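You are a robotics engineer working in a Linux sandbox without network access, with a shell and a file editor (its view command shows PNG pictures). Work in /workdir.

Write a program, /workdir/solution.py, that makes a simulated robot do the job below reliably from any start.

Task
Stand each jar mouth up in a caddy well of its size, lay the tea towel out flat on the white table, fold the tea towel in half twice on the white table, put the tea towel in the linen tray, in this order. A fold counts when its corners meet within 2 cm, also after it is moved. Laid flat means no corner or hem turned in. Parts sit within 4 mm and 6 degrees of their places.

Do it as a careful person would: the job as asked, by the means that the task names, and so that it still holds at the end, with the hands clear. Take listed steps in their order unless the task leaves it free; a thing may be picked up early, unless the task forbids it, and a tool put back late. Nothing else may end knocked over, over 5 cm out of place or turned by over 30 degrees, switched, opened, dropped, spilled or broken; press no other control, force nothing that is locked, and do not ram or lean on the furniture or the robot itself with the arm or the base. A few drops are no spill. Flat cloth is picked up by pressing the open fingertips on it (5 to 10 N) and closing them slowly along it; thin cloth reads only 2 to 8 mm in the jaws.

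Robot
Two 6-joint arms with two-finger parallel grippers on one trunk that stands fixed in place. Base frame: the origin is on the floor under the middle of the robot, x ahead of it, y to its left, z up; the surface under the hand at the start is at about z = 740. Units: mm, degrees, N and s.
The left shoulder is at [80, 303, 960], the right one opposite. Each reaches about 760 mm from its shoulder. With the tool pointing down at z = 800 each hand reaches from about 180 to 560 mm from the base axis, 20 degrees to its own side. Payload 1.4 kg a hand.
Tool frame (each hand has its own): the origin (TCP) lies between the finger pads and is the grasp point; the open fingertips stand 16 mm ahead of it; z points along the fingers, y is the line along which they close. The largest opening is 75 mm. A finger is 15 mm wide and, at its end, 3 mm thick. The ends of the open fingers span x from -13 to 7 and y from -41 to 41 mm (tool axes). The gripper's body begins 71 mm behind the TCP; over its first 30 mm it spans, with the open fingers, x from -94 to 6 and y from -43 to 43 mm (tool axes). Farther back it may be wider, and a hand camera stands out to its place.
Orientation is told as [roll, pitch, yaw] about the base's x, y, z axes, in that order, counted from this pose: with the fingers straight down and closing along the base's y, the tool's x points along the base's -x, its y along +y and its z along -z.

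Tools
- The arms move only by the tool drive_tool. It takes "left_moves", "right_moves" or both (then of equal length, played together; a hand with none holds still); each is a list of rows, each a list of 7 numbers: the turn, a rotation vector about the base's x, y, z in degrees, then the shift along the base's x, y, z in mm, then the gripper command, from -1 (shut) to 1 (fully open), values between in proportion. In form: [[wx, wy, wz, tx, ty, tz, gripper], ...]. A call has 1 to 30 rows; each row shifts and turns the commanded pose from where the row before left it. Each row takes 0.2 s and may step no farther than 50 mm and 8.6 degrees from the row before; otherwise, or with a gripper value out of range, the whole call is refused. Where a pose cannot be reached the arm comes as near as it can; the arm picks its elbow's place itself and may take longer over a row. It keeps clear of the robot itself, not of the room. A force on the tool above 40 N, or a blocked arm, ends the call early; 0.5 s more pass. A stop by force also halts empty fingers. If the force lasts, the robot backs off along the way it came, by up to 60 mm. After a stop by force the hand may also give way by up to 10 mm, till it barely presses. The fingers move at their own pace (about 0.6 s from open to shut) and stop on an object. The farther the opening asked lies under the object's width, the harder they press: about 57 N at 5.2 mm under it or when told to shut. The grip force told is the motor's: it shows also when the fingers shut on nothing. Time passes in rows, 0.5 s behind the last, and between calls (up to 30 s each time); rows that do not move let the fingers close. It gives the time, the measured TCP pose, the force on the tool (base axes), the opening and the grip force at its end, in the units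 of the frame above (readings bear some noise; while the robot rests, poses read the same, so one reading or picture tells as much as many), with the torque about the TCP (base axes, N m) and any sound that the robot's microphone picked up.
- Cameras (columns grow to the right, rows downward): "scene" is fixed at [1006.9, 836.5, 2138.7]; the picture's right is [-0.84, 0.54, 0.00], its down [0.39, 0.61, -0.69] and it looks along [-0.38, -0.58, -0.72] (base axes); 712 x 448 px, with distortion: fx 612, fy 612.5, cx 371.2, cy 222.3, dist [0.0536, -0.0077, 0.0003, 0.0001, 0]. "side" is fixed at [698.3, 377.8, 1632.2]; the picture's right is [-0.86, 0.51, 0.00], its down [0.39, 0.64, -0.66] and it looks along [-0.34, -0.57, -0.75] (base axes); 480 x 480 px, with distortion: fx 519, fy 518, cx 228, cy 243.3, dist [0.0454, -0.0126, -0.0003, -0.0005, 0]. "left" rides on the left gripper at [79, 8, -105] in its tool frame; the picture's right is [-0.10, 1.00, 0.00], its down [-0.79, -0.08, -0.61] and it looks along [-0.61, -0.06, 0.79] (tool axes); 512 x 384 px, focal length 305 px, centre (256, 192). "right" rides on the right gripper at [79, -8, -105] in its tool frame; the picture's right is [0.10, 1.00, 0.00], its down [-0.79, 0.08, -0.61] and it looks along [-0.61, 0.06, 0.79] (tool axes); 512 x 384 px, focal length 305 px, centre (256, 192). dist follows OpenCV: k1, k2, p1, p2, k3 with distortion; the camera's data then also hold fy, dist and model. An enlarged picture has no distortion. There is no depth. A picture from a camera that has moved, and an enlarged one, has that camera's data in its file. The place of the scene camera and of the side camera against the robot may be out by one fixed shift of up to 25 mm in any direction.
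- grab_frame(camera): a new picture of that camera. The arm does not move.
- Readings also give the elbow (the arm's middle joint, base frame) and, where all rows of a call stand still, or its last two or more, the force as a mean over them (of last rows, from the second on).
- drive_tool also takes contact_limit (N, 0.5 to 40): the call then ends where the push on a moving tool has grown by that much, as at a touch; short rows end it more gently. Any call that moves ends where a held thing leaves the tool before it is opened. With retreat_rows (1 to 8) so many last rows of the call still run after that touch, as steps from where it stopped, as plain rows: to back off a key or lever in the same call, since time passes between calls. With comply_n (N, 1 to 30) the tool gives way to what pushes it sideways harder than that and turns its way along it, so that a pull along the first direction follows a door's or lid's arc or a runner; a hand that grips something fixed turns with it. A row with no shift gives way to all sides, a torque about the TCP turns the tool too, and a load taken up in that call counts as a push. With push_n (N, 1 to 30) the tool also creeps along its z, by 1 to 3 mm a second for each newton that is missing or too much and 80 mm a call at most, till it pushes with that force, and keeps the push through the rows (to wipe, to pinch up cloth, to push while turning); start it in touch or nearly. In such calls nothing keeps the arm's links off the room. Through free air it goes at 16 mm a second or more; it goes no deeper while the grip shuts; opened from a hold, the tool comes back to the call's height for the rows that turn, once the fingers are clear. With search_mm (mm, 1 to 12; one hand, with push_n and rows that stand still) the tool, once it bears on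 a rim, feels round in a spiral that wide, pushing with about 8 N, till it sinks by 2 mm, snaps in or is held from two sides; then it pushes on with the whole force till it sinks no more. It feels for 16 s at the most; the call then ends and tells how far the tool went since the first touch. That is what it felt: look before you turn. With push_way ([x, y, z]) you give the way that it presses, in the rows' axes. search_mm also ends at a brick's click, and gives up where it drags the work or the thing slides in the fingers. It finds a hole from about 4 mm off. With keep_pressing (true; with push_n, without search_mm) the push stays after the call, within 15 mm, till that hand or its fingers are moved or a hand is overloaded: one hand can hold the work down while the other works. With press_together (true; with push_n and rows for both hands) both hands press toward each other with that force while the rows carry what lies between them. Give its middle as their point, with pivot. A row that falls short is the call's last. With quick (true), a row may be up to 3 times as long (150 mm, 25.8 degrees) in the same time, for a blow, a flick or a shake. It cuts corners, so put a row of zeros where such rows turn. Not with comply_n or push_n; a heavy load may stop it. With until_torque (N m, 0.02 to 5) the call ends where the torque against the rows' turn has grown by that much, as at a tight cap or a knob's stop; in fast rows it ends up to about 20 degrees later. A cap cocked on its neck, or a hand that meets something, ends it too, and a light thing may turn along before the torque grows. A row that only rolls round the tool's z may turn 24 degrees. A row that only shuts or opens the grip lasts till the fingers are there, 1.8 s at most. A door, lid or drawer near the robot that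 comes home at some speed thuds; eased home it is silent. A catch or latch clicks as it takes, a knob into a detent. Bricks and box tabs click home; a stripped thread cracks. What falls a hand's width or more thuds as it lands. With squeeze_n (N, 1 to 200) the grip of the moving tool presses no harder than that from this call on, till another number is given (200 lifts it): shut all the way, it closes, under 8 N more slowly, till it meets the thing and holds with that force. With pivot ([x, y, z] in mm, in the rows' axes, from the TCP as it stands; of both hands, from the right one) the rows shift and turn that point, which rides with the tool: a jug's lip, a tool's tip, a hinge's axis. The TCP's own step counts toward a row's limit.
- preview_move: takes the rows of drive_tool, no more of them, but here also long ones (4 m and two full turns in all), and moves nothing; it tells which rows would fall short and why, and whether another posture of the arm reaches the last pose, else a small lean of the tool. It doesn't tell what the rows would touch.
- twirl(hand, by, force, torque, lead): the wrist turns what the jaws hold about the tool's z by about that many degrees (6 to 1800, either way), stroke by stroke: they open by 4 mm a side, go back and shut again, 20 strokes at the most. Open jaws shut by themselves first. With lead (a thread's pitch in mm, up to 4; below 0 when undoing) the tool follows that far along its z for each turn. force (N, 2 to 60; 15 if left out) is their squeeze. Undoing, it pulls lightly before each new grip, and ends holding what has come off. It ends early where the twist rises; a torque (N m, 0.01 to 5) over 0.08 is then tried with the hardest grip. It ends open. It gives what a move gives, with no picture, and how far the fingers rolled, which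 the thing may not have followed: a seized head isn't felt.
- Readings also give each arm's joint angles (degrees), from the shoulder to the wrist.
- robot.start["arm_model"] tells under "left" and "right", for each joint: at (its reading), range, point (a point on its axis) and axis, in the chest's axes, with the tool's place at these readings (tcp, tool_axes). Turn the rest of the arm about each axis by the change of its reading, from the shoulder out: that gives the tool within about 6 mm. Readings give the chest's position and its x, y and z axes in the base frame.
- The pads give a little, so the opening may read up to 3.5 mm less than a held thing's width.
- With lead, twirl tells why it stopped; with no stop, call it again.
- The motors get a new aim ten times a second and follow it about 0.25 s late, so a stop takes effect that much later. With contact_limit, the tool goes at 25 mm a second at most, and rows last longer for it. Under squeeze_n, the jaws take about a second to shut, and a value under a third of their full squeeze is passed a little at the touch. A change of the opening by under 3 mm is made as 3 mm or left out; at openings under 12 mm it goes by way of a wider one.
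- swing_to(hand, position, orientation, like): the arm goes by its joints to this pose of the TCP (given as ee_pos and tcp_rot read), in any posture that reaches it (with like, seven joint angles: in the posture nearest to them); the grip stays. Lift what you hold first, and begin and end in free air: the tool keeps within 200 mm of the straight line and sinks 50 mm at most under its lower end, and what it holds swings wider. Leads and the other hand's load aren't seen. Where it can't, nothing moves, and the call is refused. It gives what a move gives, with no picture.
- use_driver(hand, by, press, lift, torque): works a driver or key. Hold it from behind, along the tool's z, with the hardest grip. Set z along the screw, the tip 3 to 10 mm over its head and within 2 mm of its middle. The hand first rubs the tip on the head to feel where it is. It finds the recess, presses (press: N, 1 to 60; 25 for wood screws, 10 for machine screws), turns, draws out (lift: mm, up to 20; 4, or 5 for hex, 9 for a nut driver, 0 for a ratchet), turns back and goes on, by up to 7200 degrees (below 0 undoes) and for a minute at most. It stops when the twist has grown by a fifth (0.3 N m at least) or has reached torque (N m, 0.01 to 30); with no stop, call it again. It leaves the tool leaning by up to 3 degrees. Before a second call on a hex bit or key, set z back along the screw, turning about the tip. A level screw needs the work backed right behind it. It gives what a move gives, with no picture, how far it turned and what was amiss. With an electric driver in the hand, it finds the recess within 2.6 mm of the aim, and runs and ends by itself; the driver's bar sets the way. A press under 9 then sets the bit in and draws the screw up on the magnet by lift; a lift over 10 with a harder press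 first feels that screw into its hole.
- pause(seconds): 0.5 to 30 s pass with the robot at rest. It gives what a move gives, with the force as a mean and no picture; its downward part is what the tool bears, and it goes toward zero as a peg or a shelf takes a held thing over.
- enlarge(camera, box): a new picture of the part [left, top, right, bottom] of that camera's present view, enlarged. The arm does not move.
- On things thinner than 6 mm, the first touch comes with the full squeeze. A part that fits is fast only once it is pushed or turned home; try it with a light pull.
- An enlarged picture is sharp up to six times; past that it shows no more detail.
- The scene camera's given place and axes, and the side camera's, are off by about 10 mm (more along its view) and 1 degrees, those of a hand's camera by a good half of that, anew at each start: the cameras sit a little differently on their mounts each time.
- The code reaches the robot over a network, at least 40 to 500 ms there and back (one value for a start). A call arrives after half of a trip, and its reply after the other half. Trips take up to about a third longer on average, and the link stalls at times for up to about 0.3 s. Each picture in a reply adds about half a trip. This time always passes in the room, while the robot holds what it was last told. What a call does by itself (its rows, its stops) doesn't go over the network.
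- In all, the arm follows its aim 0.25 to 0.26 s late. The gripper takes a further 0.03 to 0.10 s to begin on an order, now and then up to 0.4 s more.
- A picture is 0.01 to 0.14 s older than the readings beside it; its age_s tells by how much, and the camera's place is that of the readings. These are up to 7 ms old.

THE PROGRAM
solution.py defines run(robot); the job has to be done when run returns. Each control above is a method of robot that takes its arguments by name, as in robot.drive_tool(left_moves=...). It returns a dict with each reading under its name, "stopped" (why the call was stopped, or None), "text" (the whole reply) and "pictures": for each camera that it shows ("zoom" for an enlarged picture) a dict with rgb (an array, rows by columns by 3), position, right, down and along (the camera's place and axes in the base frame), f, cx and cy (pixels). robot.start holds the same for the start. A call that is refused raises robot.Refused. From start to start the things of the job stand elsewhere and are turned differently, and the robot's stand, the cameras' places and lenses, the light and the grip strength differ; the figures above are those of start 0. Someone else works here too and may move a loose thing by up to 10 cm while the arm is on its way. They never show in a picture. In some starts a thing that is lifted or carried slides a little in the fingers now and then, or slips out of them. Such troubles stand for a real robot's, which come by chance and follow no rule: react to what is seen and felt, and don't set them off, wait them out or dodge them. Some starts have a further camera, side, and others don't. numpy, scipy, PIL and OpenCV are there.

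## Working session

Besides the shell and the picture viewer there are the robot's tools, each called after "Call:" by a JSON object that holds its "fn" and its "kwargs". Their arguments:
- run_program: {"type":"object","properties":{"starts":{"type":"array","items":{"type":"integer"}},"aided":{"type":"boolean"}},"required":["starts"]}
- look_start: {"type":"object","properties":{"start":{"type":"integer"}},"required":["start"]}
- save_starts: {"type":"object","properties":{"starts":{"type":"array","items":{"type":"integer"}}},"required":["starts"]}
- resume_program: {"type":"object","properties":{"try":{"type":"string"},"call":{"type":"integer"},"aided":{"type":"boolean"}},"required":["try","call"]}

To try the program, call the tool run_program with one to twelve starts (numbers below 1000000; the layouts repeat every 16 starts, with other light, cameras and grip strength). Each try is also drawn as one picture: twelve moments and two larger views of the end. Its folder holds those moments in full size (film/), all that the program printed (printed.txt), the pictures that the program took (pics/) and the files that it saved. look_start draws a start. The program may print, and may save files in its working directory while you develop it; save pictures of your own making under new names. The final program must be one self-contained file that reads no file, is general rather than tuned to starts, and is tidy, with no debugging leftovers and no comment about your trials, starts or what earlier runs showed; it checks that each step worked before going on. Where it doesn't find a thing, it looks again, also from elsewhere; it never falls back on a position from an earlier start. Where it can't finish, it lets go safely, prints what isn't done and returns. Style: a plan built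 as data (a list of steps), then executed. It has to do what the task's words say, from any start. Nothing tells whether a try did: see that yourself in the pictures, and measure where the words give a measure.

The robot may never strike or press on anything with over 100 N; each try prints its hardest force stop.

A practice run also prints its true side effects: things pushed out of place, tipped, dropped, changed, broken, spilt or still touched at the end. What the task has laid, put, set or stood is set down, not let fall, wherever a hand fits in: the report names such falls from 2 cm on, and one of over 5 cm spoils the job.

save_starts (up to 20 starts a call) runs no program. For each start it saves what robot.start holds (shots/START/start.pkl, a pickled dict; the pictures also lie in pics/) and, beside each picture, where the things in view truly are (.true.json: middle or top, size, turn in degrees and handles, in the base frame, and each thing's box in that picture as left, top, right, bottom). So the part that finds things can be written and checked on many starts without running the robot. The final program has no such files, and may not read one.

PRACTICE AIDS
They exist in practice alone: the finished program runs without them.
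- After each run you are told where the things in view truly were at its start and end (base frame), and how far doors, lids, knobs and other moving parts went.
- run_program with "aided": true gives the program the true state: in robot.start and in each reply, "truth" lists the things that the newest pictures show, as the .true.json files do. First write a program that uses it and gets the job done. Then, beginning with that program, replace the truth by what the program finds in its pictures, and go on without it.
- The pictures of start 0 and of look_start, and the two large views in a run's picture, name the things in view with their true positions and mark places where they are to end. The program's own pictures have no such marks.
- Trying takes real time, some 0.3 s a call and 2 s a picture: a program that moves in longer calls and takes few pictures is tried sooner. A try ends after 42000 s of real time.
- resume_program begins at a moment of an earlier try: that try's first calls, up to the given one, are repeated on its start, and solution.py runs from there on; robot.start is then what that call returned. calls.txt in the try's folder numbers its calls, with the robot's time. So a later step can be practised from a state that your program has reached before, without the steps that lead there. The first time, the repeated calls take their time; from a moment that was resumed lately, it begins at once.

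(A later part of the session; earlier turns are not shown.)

```bash
cd /workdir; cat src/70_towel_see.py src/72_towel_haul.py src/74_towel_steps.py
```

```text
# -------------------------------------------------------------------------------- seeing the towel

TOWEL_LENGTH, TOWEL_WIDTH, CLOTH_Z = 380.0, 300.0, TABLE_Z + 2
TOWEL_AREA = TOWEL_LENGTH * TOWEL_WIDTH
OUTLINE_STEP = 4.0


def left_of(way):
    return np.cross(UP, way)


def blue_cells(grid, view, shown):
    """Those of the cells shown that are clearly bluer than the white table, with the stripes between them."""
    shade = np.log(grid.map(view, blur(view.rgb, 0.8), CLOTH_Z) + 12)
    tint = shade[..., 2] - shade[..., 0]
    tint -= np.clip(np.percentile(np.append(tint[shown], 0), 25), -0.25, 0.08)
    level = np.clip(0.45 * np.median(np.append(tint[shown & (tint > 0.2)], 1)), 0.14, 0.22)
    blue = cv2.morphologyEx(np.uint8(shown & (tint > level)), cv2.MORPH_OPEN, disc(1))
    return cv2.morphologyEx(blue, cv2.MORPH_CLOSE, disc(7))


def shaded_cells(grid, eye, box, top):
    """The cells of the table that a box covers or hides from an eye."""
    corners = at_height(box.corners, top)
    shadow = eye + (corners - eye) * (eye[2] - TABLE_Z) / max(eye[2] - top, 20)
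    hull = cv2.convexHull(grid.to_cells(np.vstack([corners, shadow])).astype(np.int32))
    return cv2.fillConvexPoly(np.zeros(grid.points.shape[:2], np.uint8), hull, 1) > 0


def thread_directions(colours):
    """The direction of the towel's check in each cell, as a complex number of four times its angle."""
    down, right = np.gradient(blur(np.log(colours[..., 0] + 20), 1.0))
    slope = right + 1j * down
    return slope ** 4 / (abs(slope) ** 3 + 1e-9)


class Towel:
    """The towel's outline on the table, anticlockwise: where some view shows it and none shows bare table."""

    def __init__(self, room, views, in_tray=False):
        self.views, self.grid = views, Grid(room.table.middle, 560, 2)
        grid, on_table = self.grid, room.table.outside(self.grid.points) < 10
        cloth, bare = np.zeros((2, *grid.points.shape[:2]), np.uint8)
        for view in views:
            shown = grid.shown(view, CLOTH_Z) & ~shaded_cells(grid, view.position, room.caddy, SAFE_HEIGHT)
            shown &= in_tray | ~shaded_cells(grid, view.position, room.tray, TRAY_TOP)
            blue = blue_cells(grid, view, shown & on_table)
            cloth |= blue
            bare |= cv2.erode(np.uint8(shown), disc(3)) & (1 - blue)
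        mask = cloth & (1 - bare)
        self.mask = cv2.morphologyEx(cv2.morphologyEx(mask, cv2.MORPH_OPEN, disc(1)), cv2.MORPH_CLOSE, disc(7))
        contours, _ = cv2.findContours(self.mask, cv2.RETR_EXTERNAL, cv2.CHAIN_APPROX_NONE)
        contour = max(contours, key=cv2.contourArea, default=np.zeros((1, 1, 2), np.int32))[::-1]
        self.area = cv2.contourArea(contour) * grid.cell ** 2
        self.mask = cv2.fillPoly(0 * self.mask, [contour], 1)
        self.share_seen = cv2.dilate(bare, disc(5))[contour[:, 0, 1], contour[:, 0, 0]].mean()
        ring = at_height(grid.to_room(np.vstack([contour[:, 0], contour[0]])), TABLE_Z)
        way = np.concatenate([[0], np.cumsum(norm(np.diff(ring, axis=0)))])
        self.outline = resample(ring, way, np.arange(0, way[-1] + 1e-6, OUTLINE_STEP))
        self.points = at_height(grid.points[self.mask > 0], TABLE_Z)
        self.middle = self.points.mean(axis=0)

    def depth(self, points):
        """How far points lie inside the outline."""
        inside = cv2.distanceTransform(self.mask, cv2.DIST_L2, 5)
        return self.grid.cell * sample(inside, self.grid.to_cells(points), 0)

    def tips(self):
        """The points of the outline that stand out most, the farthest first."""
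        tips = []
        for point in self.outline[np.argsort(-norm(self.outline - self.middle))]:
            if all(norm(point - tip) > 110 for tip in tips):
                tips.append(point)
        return tips

    def hems(self):
        """The ends of the straight stretches of the outline that run along the check, the longest first."""
        count, spans = len(self.outline), np.arange(int(1.4 * TOWEL_LENGTH / OUTLINE_STEP))
        ahead = self.outline[(np.arange(count)[:, None] + spans) % count] - self.outline[:, None]
        bulge = np.tril(abs(left_of(unit(ahead)) @ np.swapaxes(ahead, 1, 2))).max(axis=2)
        merit = (norm(ahead) - 3 * bulge) * (bulge < 3 + 0.04 * norm(ahead))
        threads, hems = self.grid.merge(self.views, CLOTH_Z, thread_directions)[self.mask > 0], []
        while merit.max() > 110:
            first, span = np.unravel_index(merit.argmax(), merit.shape)
            start, along, length = self.outline[first], unit(ahead[first, span]), norm(ahead[first, span])
            offset = (np.arange(count)[:, None] - first) % count
            merit[(offset < span - 3) | (offset + spans > count + 3)] = 0
            x, y = (self.points - start) @ along, (self.points - start) @ left_of(along)
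            band = threads[(x > 0) & (x < length) & (y > bulge[first, span] + 5) & (y < 70)]
            alignment = (band.sum() * np.exp(-4j * bearing(along))).real / (abs(band).sum() + 1e-9)
            hems.append((start, start + length * along, alignment))
        return hems

    def corners(self):
        """The corners, anticlockwise, of the four-sided figure that fits the outline."""
        corners = at_height(cv2.boxPoints(cv2.minAreaRect(np.float32(self.outline[:, :2]))), TABLE_Z)
        for _ in range(3):
            normals = left_of(unit(np.roll(corners, -1, axis=0) - corners))
            nearest = abs(self.outline @ normals.T - (corners * normals).sum(axis=1)).argmin(axis=1)
            if np.bincount(nearest, minlength=4).min() < 5:
                break
            lines = np.array([cv2.fitLine(np.float32(self.outline[nearest == side, :2]), cv2.DIST_HUBER, 0, 0.01, 0.01)
                              for side in range(4)])[..., 0]
            lines = np.cross(at_height(lines[:, 2:], 1.0), at_height(lines, 0.0))
            crossings = np.cross(np.roll(lines, 1, axis=0), lines)
            if abs(crossings[:, 2]).min() < 0.7:
                break
            corners = at_height(crossings / crossings[:, 2:], TABLE_Z)
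        return corners


def see_towel(station, near=None, in_tray=False):
    """Looks for the towel around some points, and all over the table if it is not wholly there."""
    room, views = station.room, []
    for attempt in range(4):
        points = table_points(room.table, 45)
        if near is not None:
            points = points[norm(points[:, None, :2] - near[:, :2]).min(axis=1) < 70]
        views += station.overlook(station.arms, points)
        if attempt == 1:
            station.park(showing=points)
        if attempt < 2:
            views += station.watch(surroundings(points, 40))
        towel = Towel(room, views, in_tray)
        near = towel.points[::60] if towel.area > 0.1 * TOWEL_AREA else None
        if near is not None and towel.share_seen > 0.98 - 0.15 * attempt:
            room.towel = near[:, :2]
            return towel
    raise Trouble("the tea towel is not in sight")


# ------------------------------------------------------------------------------- hauling the towel

HOVER, NEAR = 70.0, 20.0
HAND_ANGLES = [np.array([0, 180]) * DEG, np.arange(-75, 76, 15) * DEG,
               np.arange(-70, 91, 10) * DEG, np.arange(-60, 61, 15) * DEG]
SUBSTEPS, TOP = 6, 4


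@dataclass
class Pinch:
    """How the fingers take up cloth.

    They come down this far open, with their middle `lead` outward of the point at which they meet.
    `strictness` tells how much the direction in which they close matters.
    """
    opening: float
    lead: float
    strictness: float
    within: float
    force: float = 4.0


CORNER_PINCH, TIP_PINCH, CREASE_PINCH = Pinch(50, 25, 3.0, 7), Pinch(50, 25, 0.5, 12), Pinch(46, 0, 6.0, 3)


@dataclass
class Pull:
    """What one hand does with the towel.

    The fingers meet at the first point of the track, let go at its last point and then move on by
    `sweep`. `outward` is the heading of the line of the fingers that is wanted at each point.
    """
    arm: Arm
    track: np.ndarray
    outward: np.ndarray
    sweep: np.ndarray


def canted_attitude(yaw, lean, cant):
    return turn_about(2, yaw) @ turn_about(0, cant) @ attitude(0, lean)


def cheapest_sequence(costs, axes, weight):
    """The cheapest way through one grid of costs after the other; steps cost their square.

    It never moves along the first axis. Returns the cost and the values of the axes on the way.
    """
    totals = [costs[0]]
    for cost in costs[1:]:
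        total = totals[-1]
        for index, axis in enumerate(axes[1:], 1):
            steps = weight * (axis[:, None] - axis) ** 2
            total = np.moveaxis((np.moveaxis(total, index, -1)[..., None] + steps).min(axis=-2), -1, index)
        totals.append(total + cost)
    grid = np.stack(np.meshgrid(*axes, indexing="ij"), axis=-1).reshape(-1, len(axes))
    way = [grid[totals[-1].argmin()]]
    for total in totals[-2::-1]:
        steps = np.where(grid[:, 0] == way[0][0], weight * norm(grid - way[0]) ** 2, np.inf)
        way.insert(0, grid[(total.ravel() + steps).argmin()])
    return totals[-1].min(), np.array(way)


class Haul:
    """One or two hands pinch the towel, take it along their tracks and let go of it."""

    def __init__(self, station, pulls, kind, stretching=False):
        self.kind = kind
        self.station, self.rig, self.room, self.stretching = station, station.rig, station.room, stretching
        self.pulls, self.paths, costs = pulls, {}, {}
        for pull in pulls * len(pulls):
            costs[pull.arm], self.paths[pull.arm] = self.steer(pull)
            if costs[pull.arm] > 1e3 or len(self.paths) == len(pulls) and self.mutual_gap > 20:
                break
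        self.cost = sum(costs.values()) + 1e3 * (self.mutual_gap < 8)

    @property
    def mutual_gap(self):
        if len(self.paths) < 2:
            return np.inf
        (arm, path), (other, other_path) = self.paths.items()
        return gap_between(arm, path, other, other_path, (self.kind.opening,) * 2).min()

    def steer(self, pull):
        """The cost and the joint path of the best attitudes of a hand along its track."""
        arm, other = pull.arm, self.rig.other(pull.arm)
        spot, beyond = pull.track[0] + self.kind.lead * heading(pull.outward[0]), pull.track[-1] + pull.sweep
        tips = np.vstack([spot + HOVER * UP, spot, pull.track[1:], beyond, beyond + HOVER * UP])
        yaws = np.pad(pull.outward, (1, 2), mode="edge") + np.pi / 2
        flip, twist, lean, cant = np.meshgrid(*HAND_ANGLES, indexing="ij")
        costs = []
        for index, (tip, yaw) in enumerate(zip(tips, yaws)):
            joints = arm.reach_tip(tip, canted_attitude(yaw + flip + twist, lean, cant))
            margin = 6 + 2 * arm.slack(joints) / DEG
            usable = (margin > 6) & ((index > 1) | (abs(cant) < DEG))
            gaps = self.room.clearance(arm, joints[usable], self.kind.opening) - 4
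            margin[usable] = np.minimum(margin[usable], gaps)
            usable &= margin > 0
            if other in self.paths and usable.any():
                gaps = gap_between(arm, joints[usable], other, self.paths[other][index * SUBSTEPS], (self.kind.opening,) * 2)
                margin[usable] = np.minimum(margin[usable], np.maximum(gaps - 14, (gaps - 14) / 6))
            at_rest = index in (1, len(tips) - 3)
            posture = (self.kind.strictness * twist ** 2 + cant ** 2 + 0.3 * lean ** 2) * (3 if at_rest else 0.3)
            costs.append(np.where(usable, 3 * np.exp(-np.maximum(margin, -20) / 7) + posture, 1e4))
        cost, angles = cheapest_sequence(costs, HAND_ANGLES, 2.0)
        angles[:, 0] += yaws
        stations = np.arange(len(tips)) * SUBSTEPS
        tips, angles = (resample(values, stations, np.arange(stations[-1] + 1)) for values in (tips, angles))
        path = arm.reach_tip(tips, canted_attitude(angles[:, :2].sum(axis=1), angles[:, 2], angles[:, 3]))
        is_sound = (arm.slack(path).min() > -2.5 * DEG and abs(np.diff(path, axis=0)).max() < 20 * DEG
                    and self.room.clearance(arm, path, self.kind.opening).min() > 2)
        return cost + 1e3 * (not is_sound), path

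    def shifted(self, arm, index, shift):
        """An arm's posture at a point or part of its path, with the hand shifted."""
        position, tool = arm.forward(self.paths[arm][index])
        return arm.inverse(position + shift, tool)

    def check_hold(self):
        if min(arm.width for arm in self.paths) < 0.4:
            raise Trouble("the fingers do not hold the towel")

    def approach(self):
        station = self.station
        station.park(*[arm for arm in station.arms if arm not in self.paths] or [self.pulls[1].arm])
        for arm, path in self.paths.items():
            arm.opening = self.kind.opening
            station.travel(arm, path[0])

    def press(self, arms, force):
        """Presses open fingertips on their spots; those that come down beside them try again."""
        shifts = {arm: np.zeros(3) for arm in arms}
        for attempt in range(4):
            self.rig.follow({arm: straight(arm, arm.joints, self.shifted(arm, SUBSTEPS, shift + NEAR * UP))
                             for arm, shift in shifts.items()}, speed=0.4, rest=0)
            self.rig.follow({arm: [self.shifted(arm, SUBSTEPS, shift - 3 * UP)] for arm, shift in shifts.items()},
                            speed=0.15, press=force, rest=2)
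            misses = {arm: at_height(arm.tip - arm.tip_at(self.paths[arm][SUBSTEPS]), 0.0) for arm in shifts}
            shifts = {arm: shifts[arm] - 0.8 * miss for arm, miss in misses.items() if norm(miss) > self.kind.within + attempt}
            if not shifts:
                return

    def pinch(self):
        """Closes the fingers along the cloth, again and harder where they catch none."""
        rig, arms = self.rig, list(self.paths)
        for attempt in range(4):
            self.press(arms, self.kind.force + 1.5 * attempt)
            aims = {}
            for pull in self.pulls:
                arm, (position, tool) = pull.arm, pull.arm.pose
                inward = -self.kind.lead * tool[:, 1] * (tool[:, 1] @ heading(pull.outward[0]))
                aims[arm] = arm.aim + np.outer([0.3, 0.55, 0.8, 1, 1, 1], arm.inverse(position + inward, tool) - arm.joints)
            rig.send({arm: aims[arm] for arm in arms}, self.kind.opening * np.array([1, 0.8, 0.6, 0.4, 0, 0]))
            arms = [arm for arm in arms if arm.width < 1.4]
            if not arms:
                return
            rig.follow({arm: [self.shifted(arm, SUBSTEPS, NEAR * UP)] for arm in arms}, speed=0.3)
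            rig.set_jaws(dict.fromkeys(arms, self.kind.opening))
        raise Trouble("the fingers do not catch the towel")

    def advance(self, first, last, speed=0.6):
        self.rig.follow({arm: path[first:last + 1] for arm, path in self.paths.items()}, speed, rest=2)
        self.check_hold()

    def span(self, index):
        return norm(np.subtract(*(arm.tip_at(path[index]) for arm, path in self.paths.items())))

    def stretch(self, first, last):
        """Parts the hands along their paths till the cloth holds them back, and keeps them that far apart."""
        one, two = self.paths
        steps = int(np.clip(np.ceil((self.span(last) - self.span(first)) / 35), 1, last - first))
        for index in np.linspace(first, last, steps + 1)[1:].round().astype(int):
            self.advance(index, index, speed=0.3)
            if self.span(index) - norm(one.tip - two.tip) > 22:
                break
        inward = unit(two.tip - one.tip) * max(self.span(last) - norm(one.tip - two.tip), 0) / 2
        for arm, shift in ((one, inward), (two, -inward)):
            self.paths[arm][last:] = self.shifted(arm, slice(last, None), shift)

    def carry(self):
        first, top, last = SUBSTEPS + 2, (TOP + 1) * SUBSTEPS, -2 * SUBSTEPS - 1
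        if self.stretching:
            self.advance(first, top)
            first = top + SUBSTEPS
            self.stretch(top, first)
        self.advance(first, last)
        self.rig.settle({arm: path[last] for arm, path in self.paths.items()}, within=6, tries=1)

    def release(self):
        self.rig.set_jaws(dict.fromkeys(self.paths, self.kind.opening))
        self.rig.follow({arm: path[-2 * SUBSTEPS:] for arm, path in self.paths.items()}, speed=0.4)

    def run(self):
        self.approach()
        self.pinch()
        self.carry()
        self.release()


def best_haul(station, options, enough=3):
    """The best of the first few options that the arms can carry out; each is a cost and what makes a haul."""
    found = []
    for cost, *making in sorted(options, key=lambda option: option[0]):
        haul = Haul(station, *making)
        if haul.cost < 1e3:
            found.append((cost + haul.cost, haul))
        if len(found) == enough:
            break
    return min(found, key=lambda option: option[0], default=(0, None))[1]


# -------------------------------------------------------------- spreading, folding and putting away

GRIP_ALONG, GRIP_INWARD, DRAG = 36.0, 12.0, 45.0


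def reach_margin(room, arm, points):
    """Roughly how much room a hand has to spare when it works at some points."""
    radius = norm((points - arm.base)[..., :2])
    free = [room.free_space(at_height(points, z)) - needed for z, needed in ((TABLE_Z + 50, 25), (TRUNK_BOTTOM, 35))]
    return np.min([*free, (660 - radius) / 4, (radius - 190) / 2], axis=0)


def best_places(room, outline, reaches, count):
    """Poses (cost, middle, axes) for a shape on the table: clear of all else, and handy for the arms.

    The outline, and the points that each arm has to reach, are given in the shape's own axes.
    """
    middles = table_points(room.table, 20)
    middles = middles[(room.table.outside(middles) < -110) & (room.free_space(middles) > 80)]
    axes = turn_about(2, np.arange(0, 360, 10) * DEG)

    def placed(points):
        return middles[:, None, None] + at_height(points, 0.0) @ np.swapaxes(axes, 1, 2)

    margins = [np.minimum(room.free_space(placed(outline)), -room.table.outside(placed(outline))).min(-1, keepdims=True) - 12]
    margins += [reach_margin(room, arm, placed(points)) for arm, points in reaches.items()]
    costs = np.exp(-np.clip(np.concatenate(margins, axis=-1), -200, None) / 15).sum(axis=-1)
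    for _ in range(count if len(middles) else 0):
        spot, turn = np.unravel_index(costs.argmin(), costs.shape)
        yield 3 * costs[spot, turn], middles[spot], axes[turn]
        costs[np.outer(norm(middles - middles[spot]) < 50, axes[:, :, 0] @ axes[turn, :, 0] > 0.9)] = np.inf


def laying_track(start, end, way, hang):
    """Lifts cloth that hangs this far clear of the table, halts there, then trails it down along `way`."""
    top = end - (hang + DRAG) * way + (hang + 10) * UP
    rise = np.array([[0.03, 0.12], [0.3, 0.42], [0.65, 0.75], [1, 1], [1, 1]])
    descent = np.array([[hang, hang - 22], [0.68 * hang, 0.65 * hang], [0.35 * hang, 0.34 * hang], [25, 30], [0, 13]])
    return np.vstack([start, start + (top - start) * rise[:, [0, 0, 1]], end + descent @ [-way, UP]])


def lays(station, grips, outwards, along, size, kind, span=None):
    """Ways to pinch the towel at some points, lift it and lay it down with the held line leading.

    The cloth comes to lie left of that line, which runs `along`, and is expected to have this size,
    along the line and across it. With a `span`, two hands pull it taut and part by that much at most.
    """
    half, hang, options = np.array(size[::-1]) / 2, size[1] - GRIP_INWARD, []
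    places = (grips - grips.mean(axis=0)) @ along
    parted = places * span / np.ptp(places) if span else places
    outline = rectangle_outline(half + [DRAG / 2, 0], 0, 40, None, 0).points - [DRAG / 2, 0, 0]
    for arms in itertools.permutations(station.arms, len(grips)):
        reaches = {arm: np.array([[x, y] for x in (half[0], -half[0], 20 - half[0] - DRAG)]) for arm, y in zip(arms, parted)}
        pick = sum(3 * np.exp(-reach_margin(station.room, arm, grip) / 15) for arm, grip in zip(arms, grips))
        for cost, middle, axes in best_places(station.room, outline, reaches, 5):
            way, turn = axes[:, 0], wrap(bearing(axes[:, 1]) - bearing(along))
            track = laying_track(grips.mean(axis=0), middle + (hang - half[0]) * way, way, hang)
            turns, is_past_top = np.interp(np.arange(len(track)), [1, TOP], [0, turn]), np.arange(len(track)) > TOP
            line = heading(bearing(along) + turns)
            crossed = (line @ unit(arms[0].base - arms[-1].base)).max()
            pulls = [Pull(arm, track + line * np.where(is_past_top, late, early)[:, None], bearing(outward) + turns,
                          12 * way + 6 * np.sign(late) * line[-1] + 10 * UP)
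                     for arm, outward, early, late in zip(arms, outwards, places, parted)]
            options.append((pick + cost + abs(turn) + np.exp(5 * crossed), pulls, kind, bool(span)))
    return options


def creases(station, corners, sides, hands):
    """Ways to fold the towel by lifting it along the middle line that is parallel to one of some sides."""
    options = []
    for side in sides:
        first, second, third, fourth = np.roll(corners, -side, axis=0)
        start, end = (first + fourth) / 2, (second + third) / 2
        along = unit(end - start)
        grips = np.array([start + 14 * along, end - 14 * along] if hands == 2 else [(start + end) / 2])
        options += lays(station, grips, [left_of(along)] * hands, along, (norm(end - start), norm(third - second) / 2), CREASE_PINCH)
    return options


def hem_grips(start, end):
    along = unit(end - start)
    return np.array([start + GRIP_ALONG * along, end - GRIP_ALONG * along]) + GRIP_INWARD * left_of(along)


def hem_spreads(station, towel, start, end):
    along, inner = unit(end - start), towel.points[towel.depth(towel.points) > GRIP_INWARD - 3]
    grips = np.array([inner[norm(inner - grip).argmin()] for grip in hem_grips(start, end)])
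    size = (TOWEL_LENGTH, TOWEL_WIDTH) if norm(end - start) > TOWEL_WIDTH + 15 else (TOWEL_WIDTH, TOWEL_LENGTH)
    return lays(station, grips, (-along, along), unit(grips[1] - grips[0]), size, CORNER_PINCH, size[0] - 2 * GRIP_ALONG + 30)


def tip_spreads(station, towel, tips):
    outwards = np.array([unit(tip - towel.points[norm(towel.points - tip) < 70].mean(axis=0)) for tip in tips])
    grips = tips - GRIP_ALONG * outwards
    return [option for order in ([0, 1], [1, 0]) for option in lays(
        station, grips[order], outwards[order], unit(grips[order[1]] - grips[order[0]]),
        (TOWEL_LENGTH + 50, TOWEL_WIDTH), TIP_PINCH, TOWEL_LENGTH + 40)]


def folding_track(start, end, height):
    arch = np.array([[0, 0], [0.07, 0.1], [0.28, 0.31], [0.5, 0.41], [0.73, 0.3], [0.92, 0.13], [1, 0]])
    rise = np.maximum(arch[:, 1] * norm(end - start), height * arch[:, 0])
    return start + np.outer(arch[:, 0], end - start) + np.outer(rise, UP)


def folds(station, corners, sides, height, hands=2, inset=32, sweep=35):
    """Ways to fold one of some sides over onto the opposite one."""
    options = []
    for side, arms in itertools.product(sides, itertools.permutations(station.arms, hands)):
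        first, second, third, fourth = np.roll(corners, -side, axis=0)
        pulls, cost, edge = [], 0, 16 / norm(second - first)
        for arm, share in zip(arms, (edge, 1 - edge) if hands == 2 else [0.5]):
            start, end = first + share * (second - first), fourth + share * (third - fourth)
            way = unit(end - start)
            track = folding_track(start + inset * way, end - (inset + 5) * way, height)
            pulls.append(Pull(arm, track, np.full(len(track), bearing(-way)), sweep * way + 3 * UP))
            cost += 3 * np.exp(-reach_margin(station.room, arm, track[[0, -1]]) / 15).sum()
        options.append((cost, pulls, Pinch(46, 23, 6.0, 4)))
    return options


def side_lengths(corners):
    return norm(np.roll(corners, -1, axis=0) - corners)


def lies_flat(towel):
    """Whether the outline is the whole oblong, with no corner or hem turned in."""
    corners = towel.corners()
    shortfalls = np.repeat([TOWEL_WIDTH, TOWEL_LENGTH], 2) - np.sort(side_lengths(corners))
    oblong = np.linspace(corners, np.roll(corners, -1, axis=0), 30).reshape(-1, 1, 3)
    return (abs(shortfalls - 6) < 13).all() and norm(oblong - towel.outline).min(axis=1).max() < 11


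def next_spread(station, towel, held):
    """The haul that best opens the towel, by other points than those just held."""
    def is_new(*points):
        return any(norm(held - point).min(initial=1e3) > 75 for point in points)

    for start, end, alignment in towel.hems():
        if alignment > 0.28 and 220 < norm(end - start) < 1.05 * TOWEL_LENGTH and is_new(start, end):
            if haul := best_haul(station, hem_spreads(station, towel, start, end), 2):
                return haul
    for tips in sorted(itertools.combinations(towel.tips(), 2), key=lambda pair: -norm(pair[0] - pair[1]))[:5]:
        if is_new(*tips) and (haul := best_haul(station, tip_spreads(station, towel, np.array(tips)), 2)):
            return haul
    raise Trouble("the tea towel is out of reach")
```

```bash
cd /workdir; cat src/60_jar_plan.py src/62_jar_move.py
```

```text
# ------------------------------------------------------------------------------- planning the jars

GRIP_LEANS, GRIP_YAWS = np.arange(-35, 71, 5) * DEG, np.arange(-104, 105, 8) * DEG
JAR_HOVER, WELL_FLOOR = 65.0, TABLE_Z + 10


@dataclass
class Transfer:
    """How a jar gets to a well or, with no well, to a better place on the table."""
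    jar: Jar
    well: int
    goal: np.ndarray
    arm: Arm
    lean: float
    pick_yaw: float
    place_yaw: float
    merit: float


def jar_opening(kind, spare):
    return min(2 * (kind.radius + spare), FULL_OPENING)


def jar_grip(arm, kind, foot, yaw, lean):
    """Joint angles that hold an upright jar by the top of its body, clear of the caddy's top."""
    tip_height = max(kind.shoulder - 26, CADDY_TOP - WELL_FLOOR + 7)
    height = tip_height + FINGERTIP[2] * np.cos(lean) + 3 * abs(np.sin(lean))
    return arm.inverse(foot + height[..., None] * UP, attitude(yaw, lean))


def well_foot(caddy, well):
    return caddy.to_room(np.array([WELL_PLACES[well], 0, WELL_FLOOR]))


def fits(jar, well):
    return 0 < WELL_RADII[well] - jar.kind.radius < 4


class JarPlanner:
    """Chooses the order, wells, arms and grips that keep farthest from everything else."""

    def __init__(self, station):
        self.arms, self.room = station.arms, station.room
        self.grips, self.gaps = cache(self.grips), cache(self.gaps)

    def grips(self, arm, kind, foot):
        """For every lean and yaw at a place: the yaws, the arm's balls and its fixed margin."""
        yaws = bearing(np.array(foot) - arm.base) + GRIP_YAWS
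        low, high = (jar_grip(arm, kind, foot + rise * UP, yaws, GRIP_LEANS[:, None]) for rise in (0, JAR_HOVER))
        opening, in_well = jar_opening(kind, 10), self.room.caddy.outside(foot) < 0
        margin = np.minimum(self.room.clearance(arm, low, opening, self.room.jars, lift=28 * in_well),
                            self.room.clearance(arm, high, opening, self.room.jars))
        slack = np.minimum(arm.slack(low), arm.slack(high)) / DEG
        return yaws, arm.balls(low, opening), np.minimum(margin - 5, np.where(slack > 0, 8 + 3 * slack, -50))

    def gaps(self, arm, kind, foot, other_kind, other_foot):
        centres, radii = self.grips(arm, kind, foot)[1]
        return (Jar(other_kind, np.array(other_foot)).distance(centres) - radii).min(axis=-1)

    def merits(self, arm, kind, foot, others):
        margin = np.min([self.grips(arm, kind, foot)[2]]
                        + [self.gaps(arm, kind, foot, *other) for other in others], axis=0)
        return np.minimum(margin, 12 + margin / 5).clip(max=17) - 2 * GRIP_YAWS ** 2

    def transfer(self, feet, jar, well=None, goal=None):
        goal = goal or tuple(well_foot(self.room.caddy, well))
        others, options = [(other.kind, foot) for other, foot in feet.items() if other is not jar], []
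        for arm in self.arms:
            pick, place = (self.merits(arm, jar.kind, foot, others) for foot in (feet[jar], goal))
            merit = np.minimum(pick.max(axis=1), place.max(axis=1)) - 4 * abs(GRIP_LEANS - 20 * DEG)
            lean = merit.argmax()
            options.append(Transfer(jar, well, np.array(goal), arm, GRIP_LEANS[lean],
                                    self.grips(arm, jar.kind, feet[jar])[0][pick[lean].argmax()],
                                    self.grips(arm, jar.kind, goal)[0][place[lean].argmax()], merit[lean]))
        return max(options, key=lambda option: option.merit)

    def best_order(self, feet, jars, wells):
        """The best series of transfers and its cost, which is high where a margin is thin."""
        best = (np.inf if jars else 0.0, [])
        for jar, well in itertools.product(jars, wells):
            if fits(jar, well):
                first = self.transfer(feet, jar, well)
                cost, rest = self.best_order({**feet, jar: tuple(first.goal)}, [j for j in jars if j is not jar],
                                             [w for w in wells if w != well])
                cost += np.exp(-max(first.merit, -8) / 4) * (1 + 0.01 * len(jars))
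                best = min(best, (cost, [first] + rest), key=lambda option: option[0])
        return best

    def way_round(self, feet, jar, wells):
        """A transfer to the free spot of the table from which a jar best gets to a well."""
        spots = at_height(self.room.table.middle, TABLE_Z) + square_steps(480, 80)
        spots = spots[(self.room.table.outside(spots) < -70) & (self.room.free_space(spots, [jar]) > 65)
                      & (self.room.from_towel(spots) > 50) & (norm(spots - self.room.caddy.middle) < 450)]

        def merit(first):
            moved = {**feet, jar: tuple(first.goal)}
            return min(first.merit, max(self.transfer(moved, jar, well).merit for well in wells if fits(jar, well)))

        return max((self.transfer(feet, jar, goal=tuple(spot)) for spot in spots), key=merit, default=None)

    def next_transfer(self):
        jars = self.room.jars
        feet = {jar: tuple(jar.foot) for jar in jars}
        wells = [well for well in range(len(WELL_PLACES)) if all(jar.well != well for jar in jars)]
        order = self.best_order(feet, [jar for jar in jars if jar.well is None], wells)[1]
        if not order:
            raise Trouble("the jars do not match the free wells")
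        worst = min(order, key=lambda transfer: transfer.merit)
        if worst.merit < 3:
            detour = self.way_round(feet, worst.jar, wells)
            if detour and detour.merit > max(worst.merit, -3) and norm(detour.goal - worst.jar.foot) > 30:
                return detour
        if order[0].merit < -3:
            raise Trouble(f"no grip on a {order[0].jar.kind.name} jar keeps clear")
        return order[0]


# --------------------------------------------------------------------------------- moving the jars

CARRY_Z = CADDY_TOP + 14
ENTRY_TILT = 13 * DEG


def straight(arm, start, goal):
    """A joint path along which the tool goes straight from one posture to another."""
    (here, axes), (there, goal_axes) = arm.forward(start), arm.forward(goal)
    shares = np.linspace(0, 1, 14)[:, None]
    return arm.inverse(here + shares * (there - here), from_rotvec(shares * to_rotvec(goal_axes @ axes.T)) @ axes)


class JarMove:
    """Takes one jar from the table to its well."""

    def __init__(self, station, transfer):
        self.station, self.rig, self.room = station, station.rig, station.room
        self.plan, self.arm, self.jar, self.kind = transfer, transfer.arm, transfer.jar, transfer.jar.kind
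        self.camera = station.cameras[self.arm.name]
        self.foot_in_tool = self.axes_in_tool = None

    @property
    def foot(self):
        position, tool = self.arm.pose
        return position + tool @ self.foot_in_tool

    @property
    def is_held(self):
        return abs(self.arm.width - 2 * self.kind.radius + 1.5) < 4

    @property
    def mouth(self):
        return at_height(well_foot(self.room.caddy, self.plan.well), CADDY_TOP)

    def holding(self, foot, yaw, tilt=np.zeros(3)):
        """Joint angles that bring the held jar's foot to a place, its top leaning along `tilt`."""
        tool = attitude(yaw, self.plan.lean)
        tool = from_rotvec(np.cross(tool @ self.axes_in_tool[:, 2], unit(UP + tilt))) @ tool
        return self.arm.inverse(foot - tool @ self.foot_in_tool, tool)

    def gaps(self, joints):
        """Distance from the arm and the held jar to all but the caddy and the tray."""
        position, tool = self.arm.forward(joints)
        beads = self.foot_in_tool + np.outer([0.1, 0.5, 0.8], self.kind.height * self.axes_in_tool[:, 2])
        beads = position[..., None, :] + beads @ np.swapaxes(tool, -1, -2)
        low = (self.jar, self.room.caddy, self.room.tray)
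        return np.minimum(self.station.clearance(self.arm, joints, self.arm.width, low),
                          self.room.free_space(beads, low).min(axis=-1) - self.kind.radius)

    def move(self, goal, speed=0.3, within=None, rest=1):
        self.rig.follow({self.arm: straight(self.arm, self.arm.joints, goal)}, speed, rest=rest)
        if within:
            self.rig.settle({self.arm: goal}, within, FINGERTIP if self.foot_in_tool is None else self.foot_in_tool)

    def sight_jar(self, foot, axes, spreads):
        lowest = CADDY_TOP * (self.room.caddy.outside(foot) < 0)
        foot, axes, clarity = measure_jar(self.station.look(self.camera), self.kind, foot, axes, spreads, lowest)
        if clarity < 0.27:
            raise Trouble(f"a {self.kind.name} jar is not where it should be")
        return foot, axes

    def sight_in_hand(self, foot, axes, shift, turn):
        if not self.is_held:
            raise Trouble(f"the fingers do not hold the {self.kind.name} jar")
        foot, axes = self.sight_jar(foot, axes, [shift, 1, shift, 0.3 * DEG, turn, 0])
        position, tool = self.arm.pose
        return (foot - position) @ tool, tool.T @ axes

    def pick(self):
        arm, foot, axes = self.arm, self.jar.foot, turn_about(2, self.plan.pick_yaw)

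        def grip(rise):
            return jar_grip(arm, self.kind, foot + rise * UP, self.plan.pick_yaw, self.plan.lean)

        self.station.park(self.rig.other(arm))
        arm.opening = jar_opening(self.kind, 10)
        self.station.travel(arm, grip(JAR_HOVER), rest=2)
        foot, _ = self.sight_jar(foot, axes, [5, 5, 2.5, 0, 0, 0])
        self.move(grip(48), within=3)
        self.move(grip(0), within=2.5)
        foot, _ = self.sight_jar(foot, axes, [3, 3, 2, 0, 0, 0])
        self.rig.settle({arm: grip(0)}, 2)
        self.rig.set_jaws({arm: 2 * self.kind.radius - 14})
        foot += axes[:, 1] * ((arm.pose[0] - foot) @ axes[:, 1]) / 2
        self.foot_in_tool, self.axes_in_tool = self.sight_in_hand(foot, axes, 1.5, 0.3 * DEG)

    def check_grip(self):
        """Notes it if the jar has slid in the fingers; tells whether it has."""
        foot, axes = self.sight_in_hand(self.foot, self.arm.pose[1] @ self.axes_in_tool, 3, 4 * DEG)
        slid = norm(foot - self.foot_in_tool) > 2.5
        if slid:
            self.foot_in_tool, self.axes_in_tool = foot, axes
        return slid

    def carry(self, goal, yaw):
        """Takes the jar to above a place, round the other jars and over them only if it must."""
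        arm, random = self.arm, self.station.random
        present_yaw = arm.joints[0] + wrap(bearing(np.cross(arm.pose[1][:, 1], UP)) - arm.joints[0])
        direct = np.linspace([*self.foot[:2], present_yaw], [*goal[:2], yaw], 4)
        ways = [direct + np.pad(random.normal(0, spread, (2, 3)) * [1, 1, 0.004], ((1, 1), (0, 0)))
                for spread in np.linspace(0, 130, 150)]
        for z, way in itertools.product((CARRY_Z, CARRY_Z + 45, CARRY_Z + 85), ways):
            way = resample(way, np.arange(4), np.linspace(0, 3, 46))
            feet = at_height(way, z)
            path = self.holding(feet, way[:, 2])
            gaps = self.gaps(path)
            needed = np.minimum(gaps[0] + 0.1 * norm(feet - feet[0]), gaps[-1] + 0.1 * norm(feet - feet[-1]))
            if (arm.slack(path) > -2 * DEG).all() and (gaps > np.minimum(needed - 2, 14)).all():
                self.move(path[0], within=4)
                self.rig.follow({arm: path}, speed=0.45, rest=2)
                return
        raise Trouble(f"there is no clear way for the {self.kind.name} jar")

    def lookout(self):
        """The place near its well at which the held jar lets the camera see most of the caddy."""
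        feet = at_height(self.mouth, CARRY_Z) + square_steps(100, 20)
        joints = self.holding(feet, np.full(len(feet), self.plan.place_yaw))
        eyes, axes = self.arm.camera(joints)
        points, normals, _ = self.room.caddy.edges
        shown = self.camera.clear_of_fingers(points, (eyes, axes)) & ~behind_jar(eyes, points, self.kind, feet)
        for jar in self.room.jars:
            shown &= ~behind_jar(eyes, points, jar.kind, jar.foot) | (jar is self.jar)
        evidence = np.linalg.eigvalsh(np.einsum("fp,pi,pj->fij", shown, normals[:, :2], normals[:, :2]))[:, 0]
        usable = (self.gaps(joints) > 15) & (self.arm.slack(joints) > 0)
        return feet[(np.minimum(evidence, 16) * usable - 0.05 * norm(feet - self.mouth)).argmax()]

    def find_well(self):
        """Where the mouth of the well lies for this arm; follows the caddy if it has moved."""
        room = self.room
        for _ in range(3):
            self.carry(self.lookout(), self.plan.place_yaw)
            self.check_grip()
            view, mouth = self.station.look(self.camera), self.mouth
            jars = [Jar(self.kind, self.foot) if jar is self.jar else jar for jar in room.jars]
            change, clarity = measure_caddy(view, room.caddy, jars, mouth, [7, 7, 2, 0.25 * DEG, 0.25 * DEG, 2 * DEG])
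            if clarity > 0.42:
                middle = mouth + change[:3] + turn_about(2, change[5]) @ (room.caddy.middle - mouth)
                room.move_caddy([*middle[:2], room.caddy.place[2] + change[5]])
                return mouth + change[:3]
            locate_caddy(self.station, [self.rig.other(self.arm)], [view])
            self.station.park(self.rig.other(self.arm))
        raise Trouble("the well is not in sight")

    def twist_to(self, start, goal, tilts, turns):
        """Slides the jar while twisting it to and fro, which undoes the friction at the well's rim."""
        shares = np.linspace(0, 1, 8 * turns + 1)[1:]
        yaws = self.plan.place_yaw + 5 * DEG * np.sin(2 * np.pi * turns * shares)
        feet, tilts = (first + np.outer(shares, last - first) for first, last in ((start, goal), tilts))
        self.rig.follow({self.arm: self.holding(feet, yaws, tilts)}, speed=0.45)

    def enter(self, mouth):
        """Dips the low edge of the tilted jar into the well, slides it to the wall and rights it."""
        ways, yaw = heading(self.plan.place_yaw + np.arange(8) * np.pi / 4), self.plan.place_yaw
        joints = np.array([self.holding(mouth + step * ways - 6 * UP, np.full(8, yaw), ENTRY_TILT * ways)
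                           for step in (-7, 3)])
        merit = np.minimum(self.gaps(joints), 12 + 4 * self.arm.slack(joints) / DEG).min(axis=0).clip(max=12)
        way = ways[(merit + 3 * abs(ways @ heading(yaw + np.pi / 2)) + self.station.random.random(8)).argmax()]
        tilt, upright = ENTRY_TILT * way, np.zeros(3)
        self.move(self.holding(mouth - 5.5 * way + 13 * UP, yaw, tilt), 0.5, within=2.5)
        dipped, at_wall, sunk = (mouth + step * way - depth * UP for step, depth in ((-3, 6), (7, 9), (3, 15)))
        self.move(self.holding(dipped, yaw, tilt), speed=0.15)
        self.twist_to(dipped, at_wall, (tilt, tilt), 1)
        if self.foot[2] > mouth[2] - 6:
            self.twist_to(at_wall, at_wall + 6 * way - 2 * UP, (tilt, tilt), 1)
        self.twist_to(at_wall, sunk, (tilt, upright), 2)
        if -9.5 < self.foot[2] - mouth[2] < -3.5:
            self.twist_to(sunk + 5 * np.cross(way, UP), sunk - 9 * way - 5 * np.cross(way, UP), (upright, upright), 2)
        self.check_grip()
        return self.foot[2] < mouth[2] - 9.5

    def seat(self, mouth):
        """Lowers the jar to the floor of the well that it has entered; tells whether it got there."""
        floor = mouth[2] - CADDY_TOP + WELL_FLOOR
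        for depth in (3, 8):
            self.twist_to(self.foot, at_height((self.foot + mouth) / 2, floor - depth), np.zeros((2, 3)), 1)
            if self.foot[2] < floor + 4:
                return True
        return False

    def release(self):
        """Lets go of the jar, lifts the hand and returns where the jar is seen to stand upright."""
        arm, foot = self.arm, self.foot
        self.rig.follow({arm: [arm.joints]})
        self.foot_in_tool = None
        self.rig.set_jaws({arm: jar_opening(self.kind, 9)})
        position, tool = arm.pose
        self.move(arm.inverse(position + JAR_HOVER * UP, tool), rest=2)
        return self.sight_jar(foot, np.eye(3), [3, 3, 3, 0, 0, 0])[0]

    def set_down(self, foot, yaw):
        self.carry(foot, yaw)
        self.move(self.holding(at_height(foot, TABLE_Z + 6), yaw), within=3)
        self.move(self.holding(at_height(foot, TABLE_Z - 5), yaw), speed=0.15, rest=2)
        self.jar.foot = at_height(self.foot, TABLE_Z)
        self.release()

    def insert(self):
        for _ in range(5):
            mouth = self.find_well()
            self.carry(mouth, self.plan.place_yaw)
            if self.enter(mouth) and self.seat(mouth):
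                self.jar.foot = well_foot(self.room.caddy, self.plan.well)
                if abs(self.release()[2] - mouth[2] + CADDY_TOP - WELL_FLOOR) > 10:
                    raise Trouble(f"the {self.kind.name} jar does not stand on its well's floor")
                self.jar.well = self.plan.well
                return
            self.twist_to(self.foot, at_height(self.foot, CARRY_Z), np.zeros((2, 3)), 1)
        raise Trouble(f"the {self.kind.name} jar does not go into its well")

    def run(self):
        self.pick()
        try:
            if self.plan.well is None:
                self.set_down(self.plan.goal, self.plan.place_yaw)
            else:
                self.insert()
        except Trouble:
            if self.foot_in_tool is not None and self.is_held:
                self.set_down(self.jar.foot, self.plan.pick_yaw)
            elif self.foot_in_tool is not None:
                self.jar.foot = at_height(self.foot, TABLE_Z)
            raise


def stand_jars(station):
    """Puts the jars into their wells one by one, and looks for them anew after any trouble."""
    room, troubles = station.room, []
    for _ in range(16):
        if sum(jar.well is not None for jar in room.jars) == len(WELL_PLACES):
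            return
        try:
            JarMove(station, JarPlanner(station).next_transfer()).run()
        except Trouble as trouble:
            troubles.append(trouble)
            if len(troubles) == 7:
                break
            station.let_go()
            look_for_jars(station)
    raise Trouble(f"not all jars are in their wells: {troubles[-1] if troubles else 'they are out of reach'}")
```

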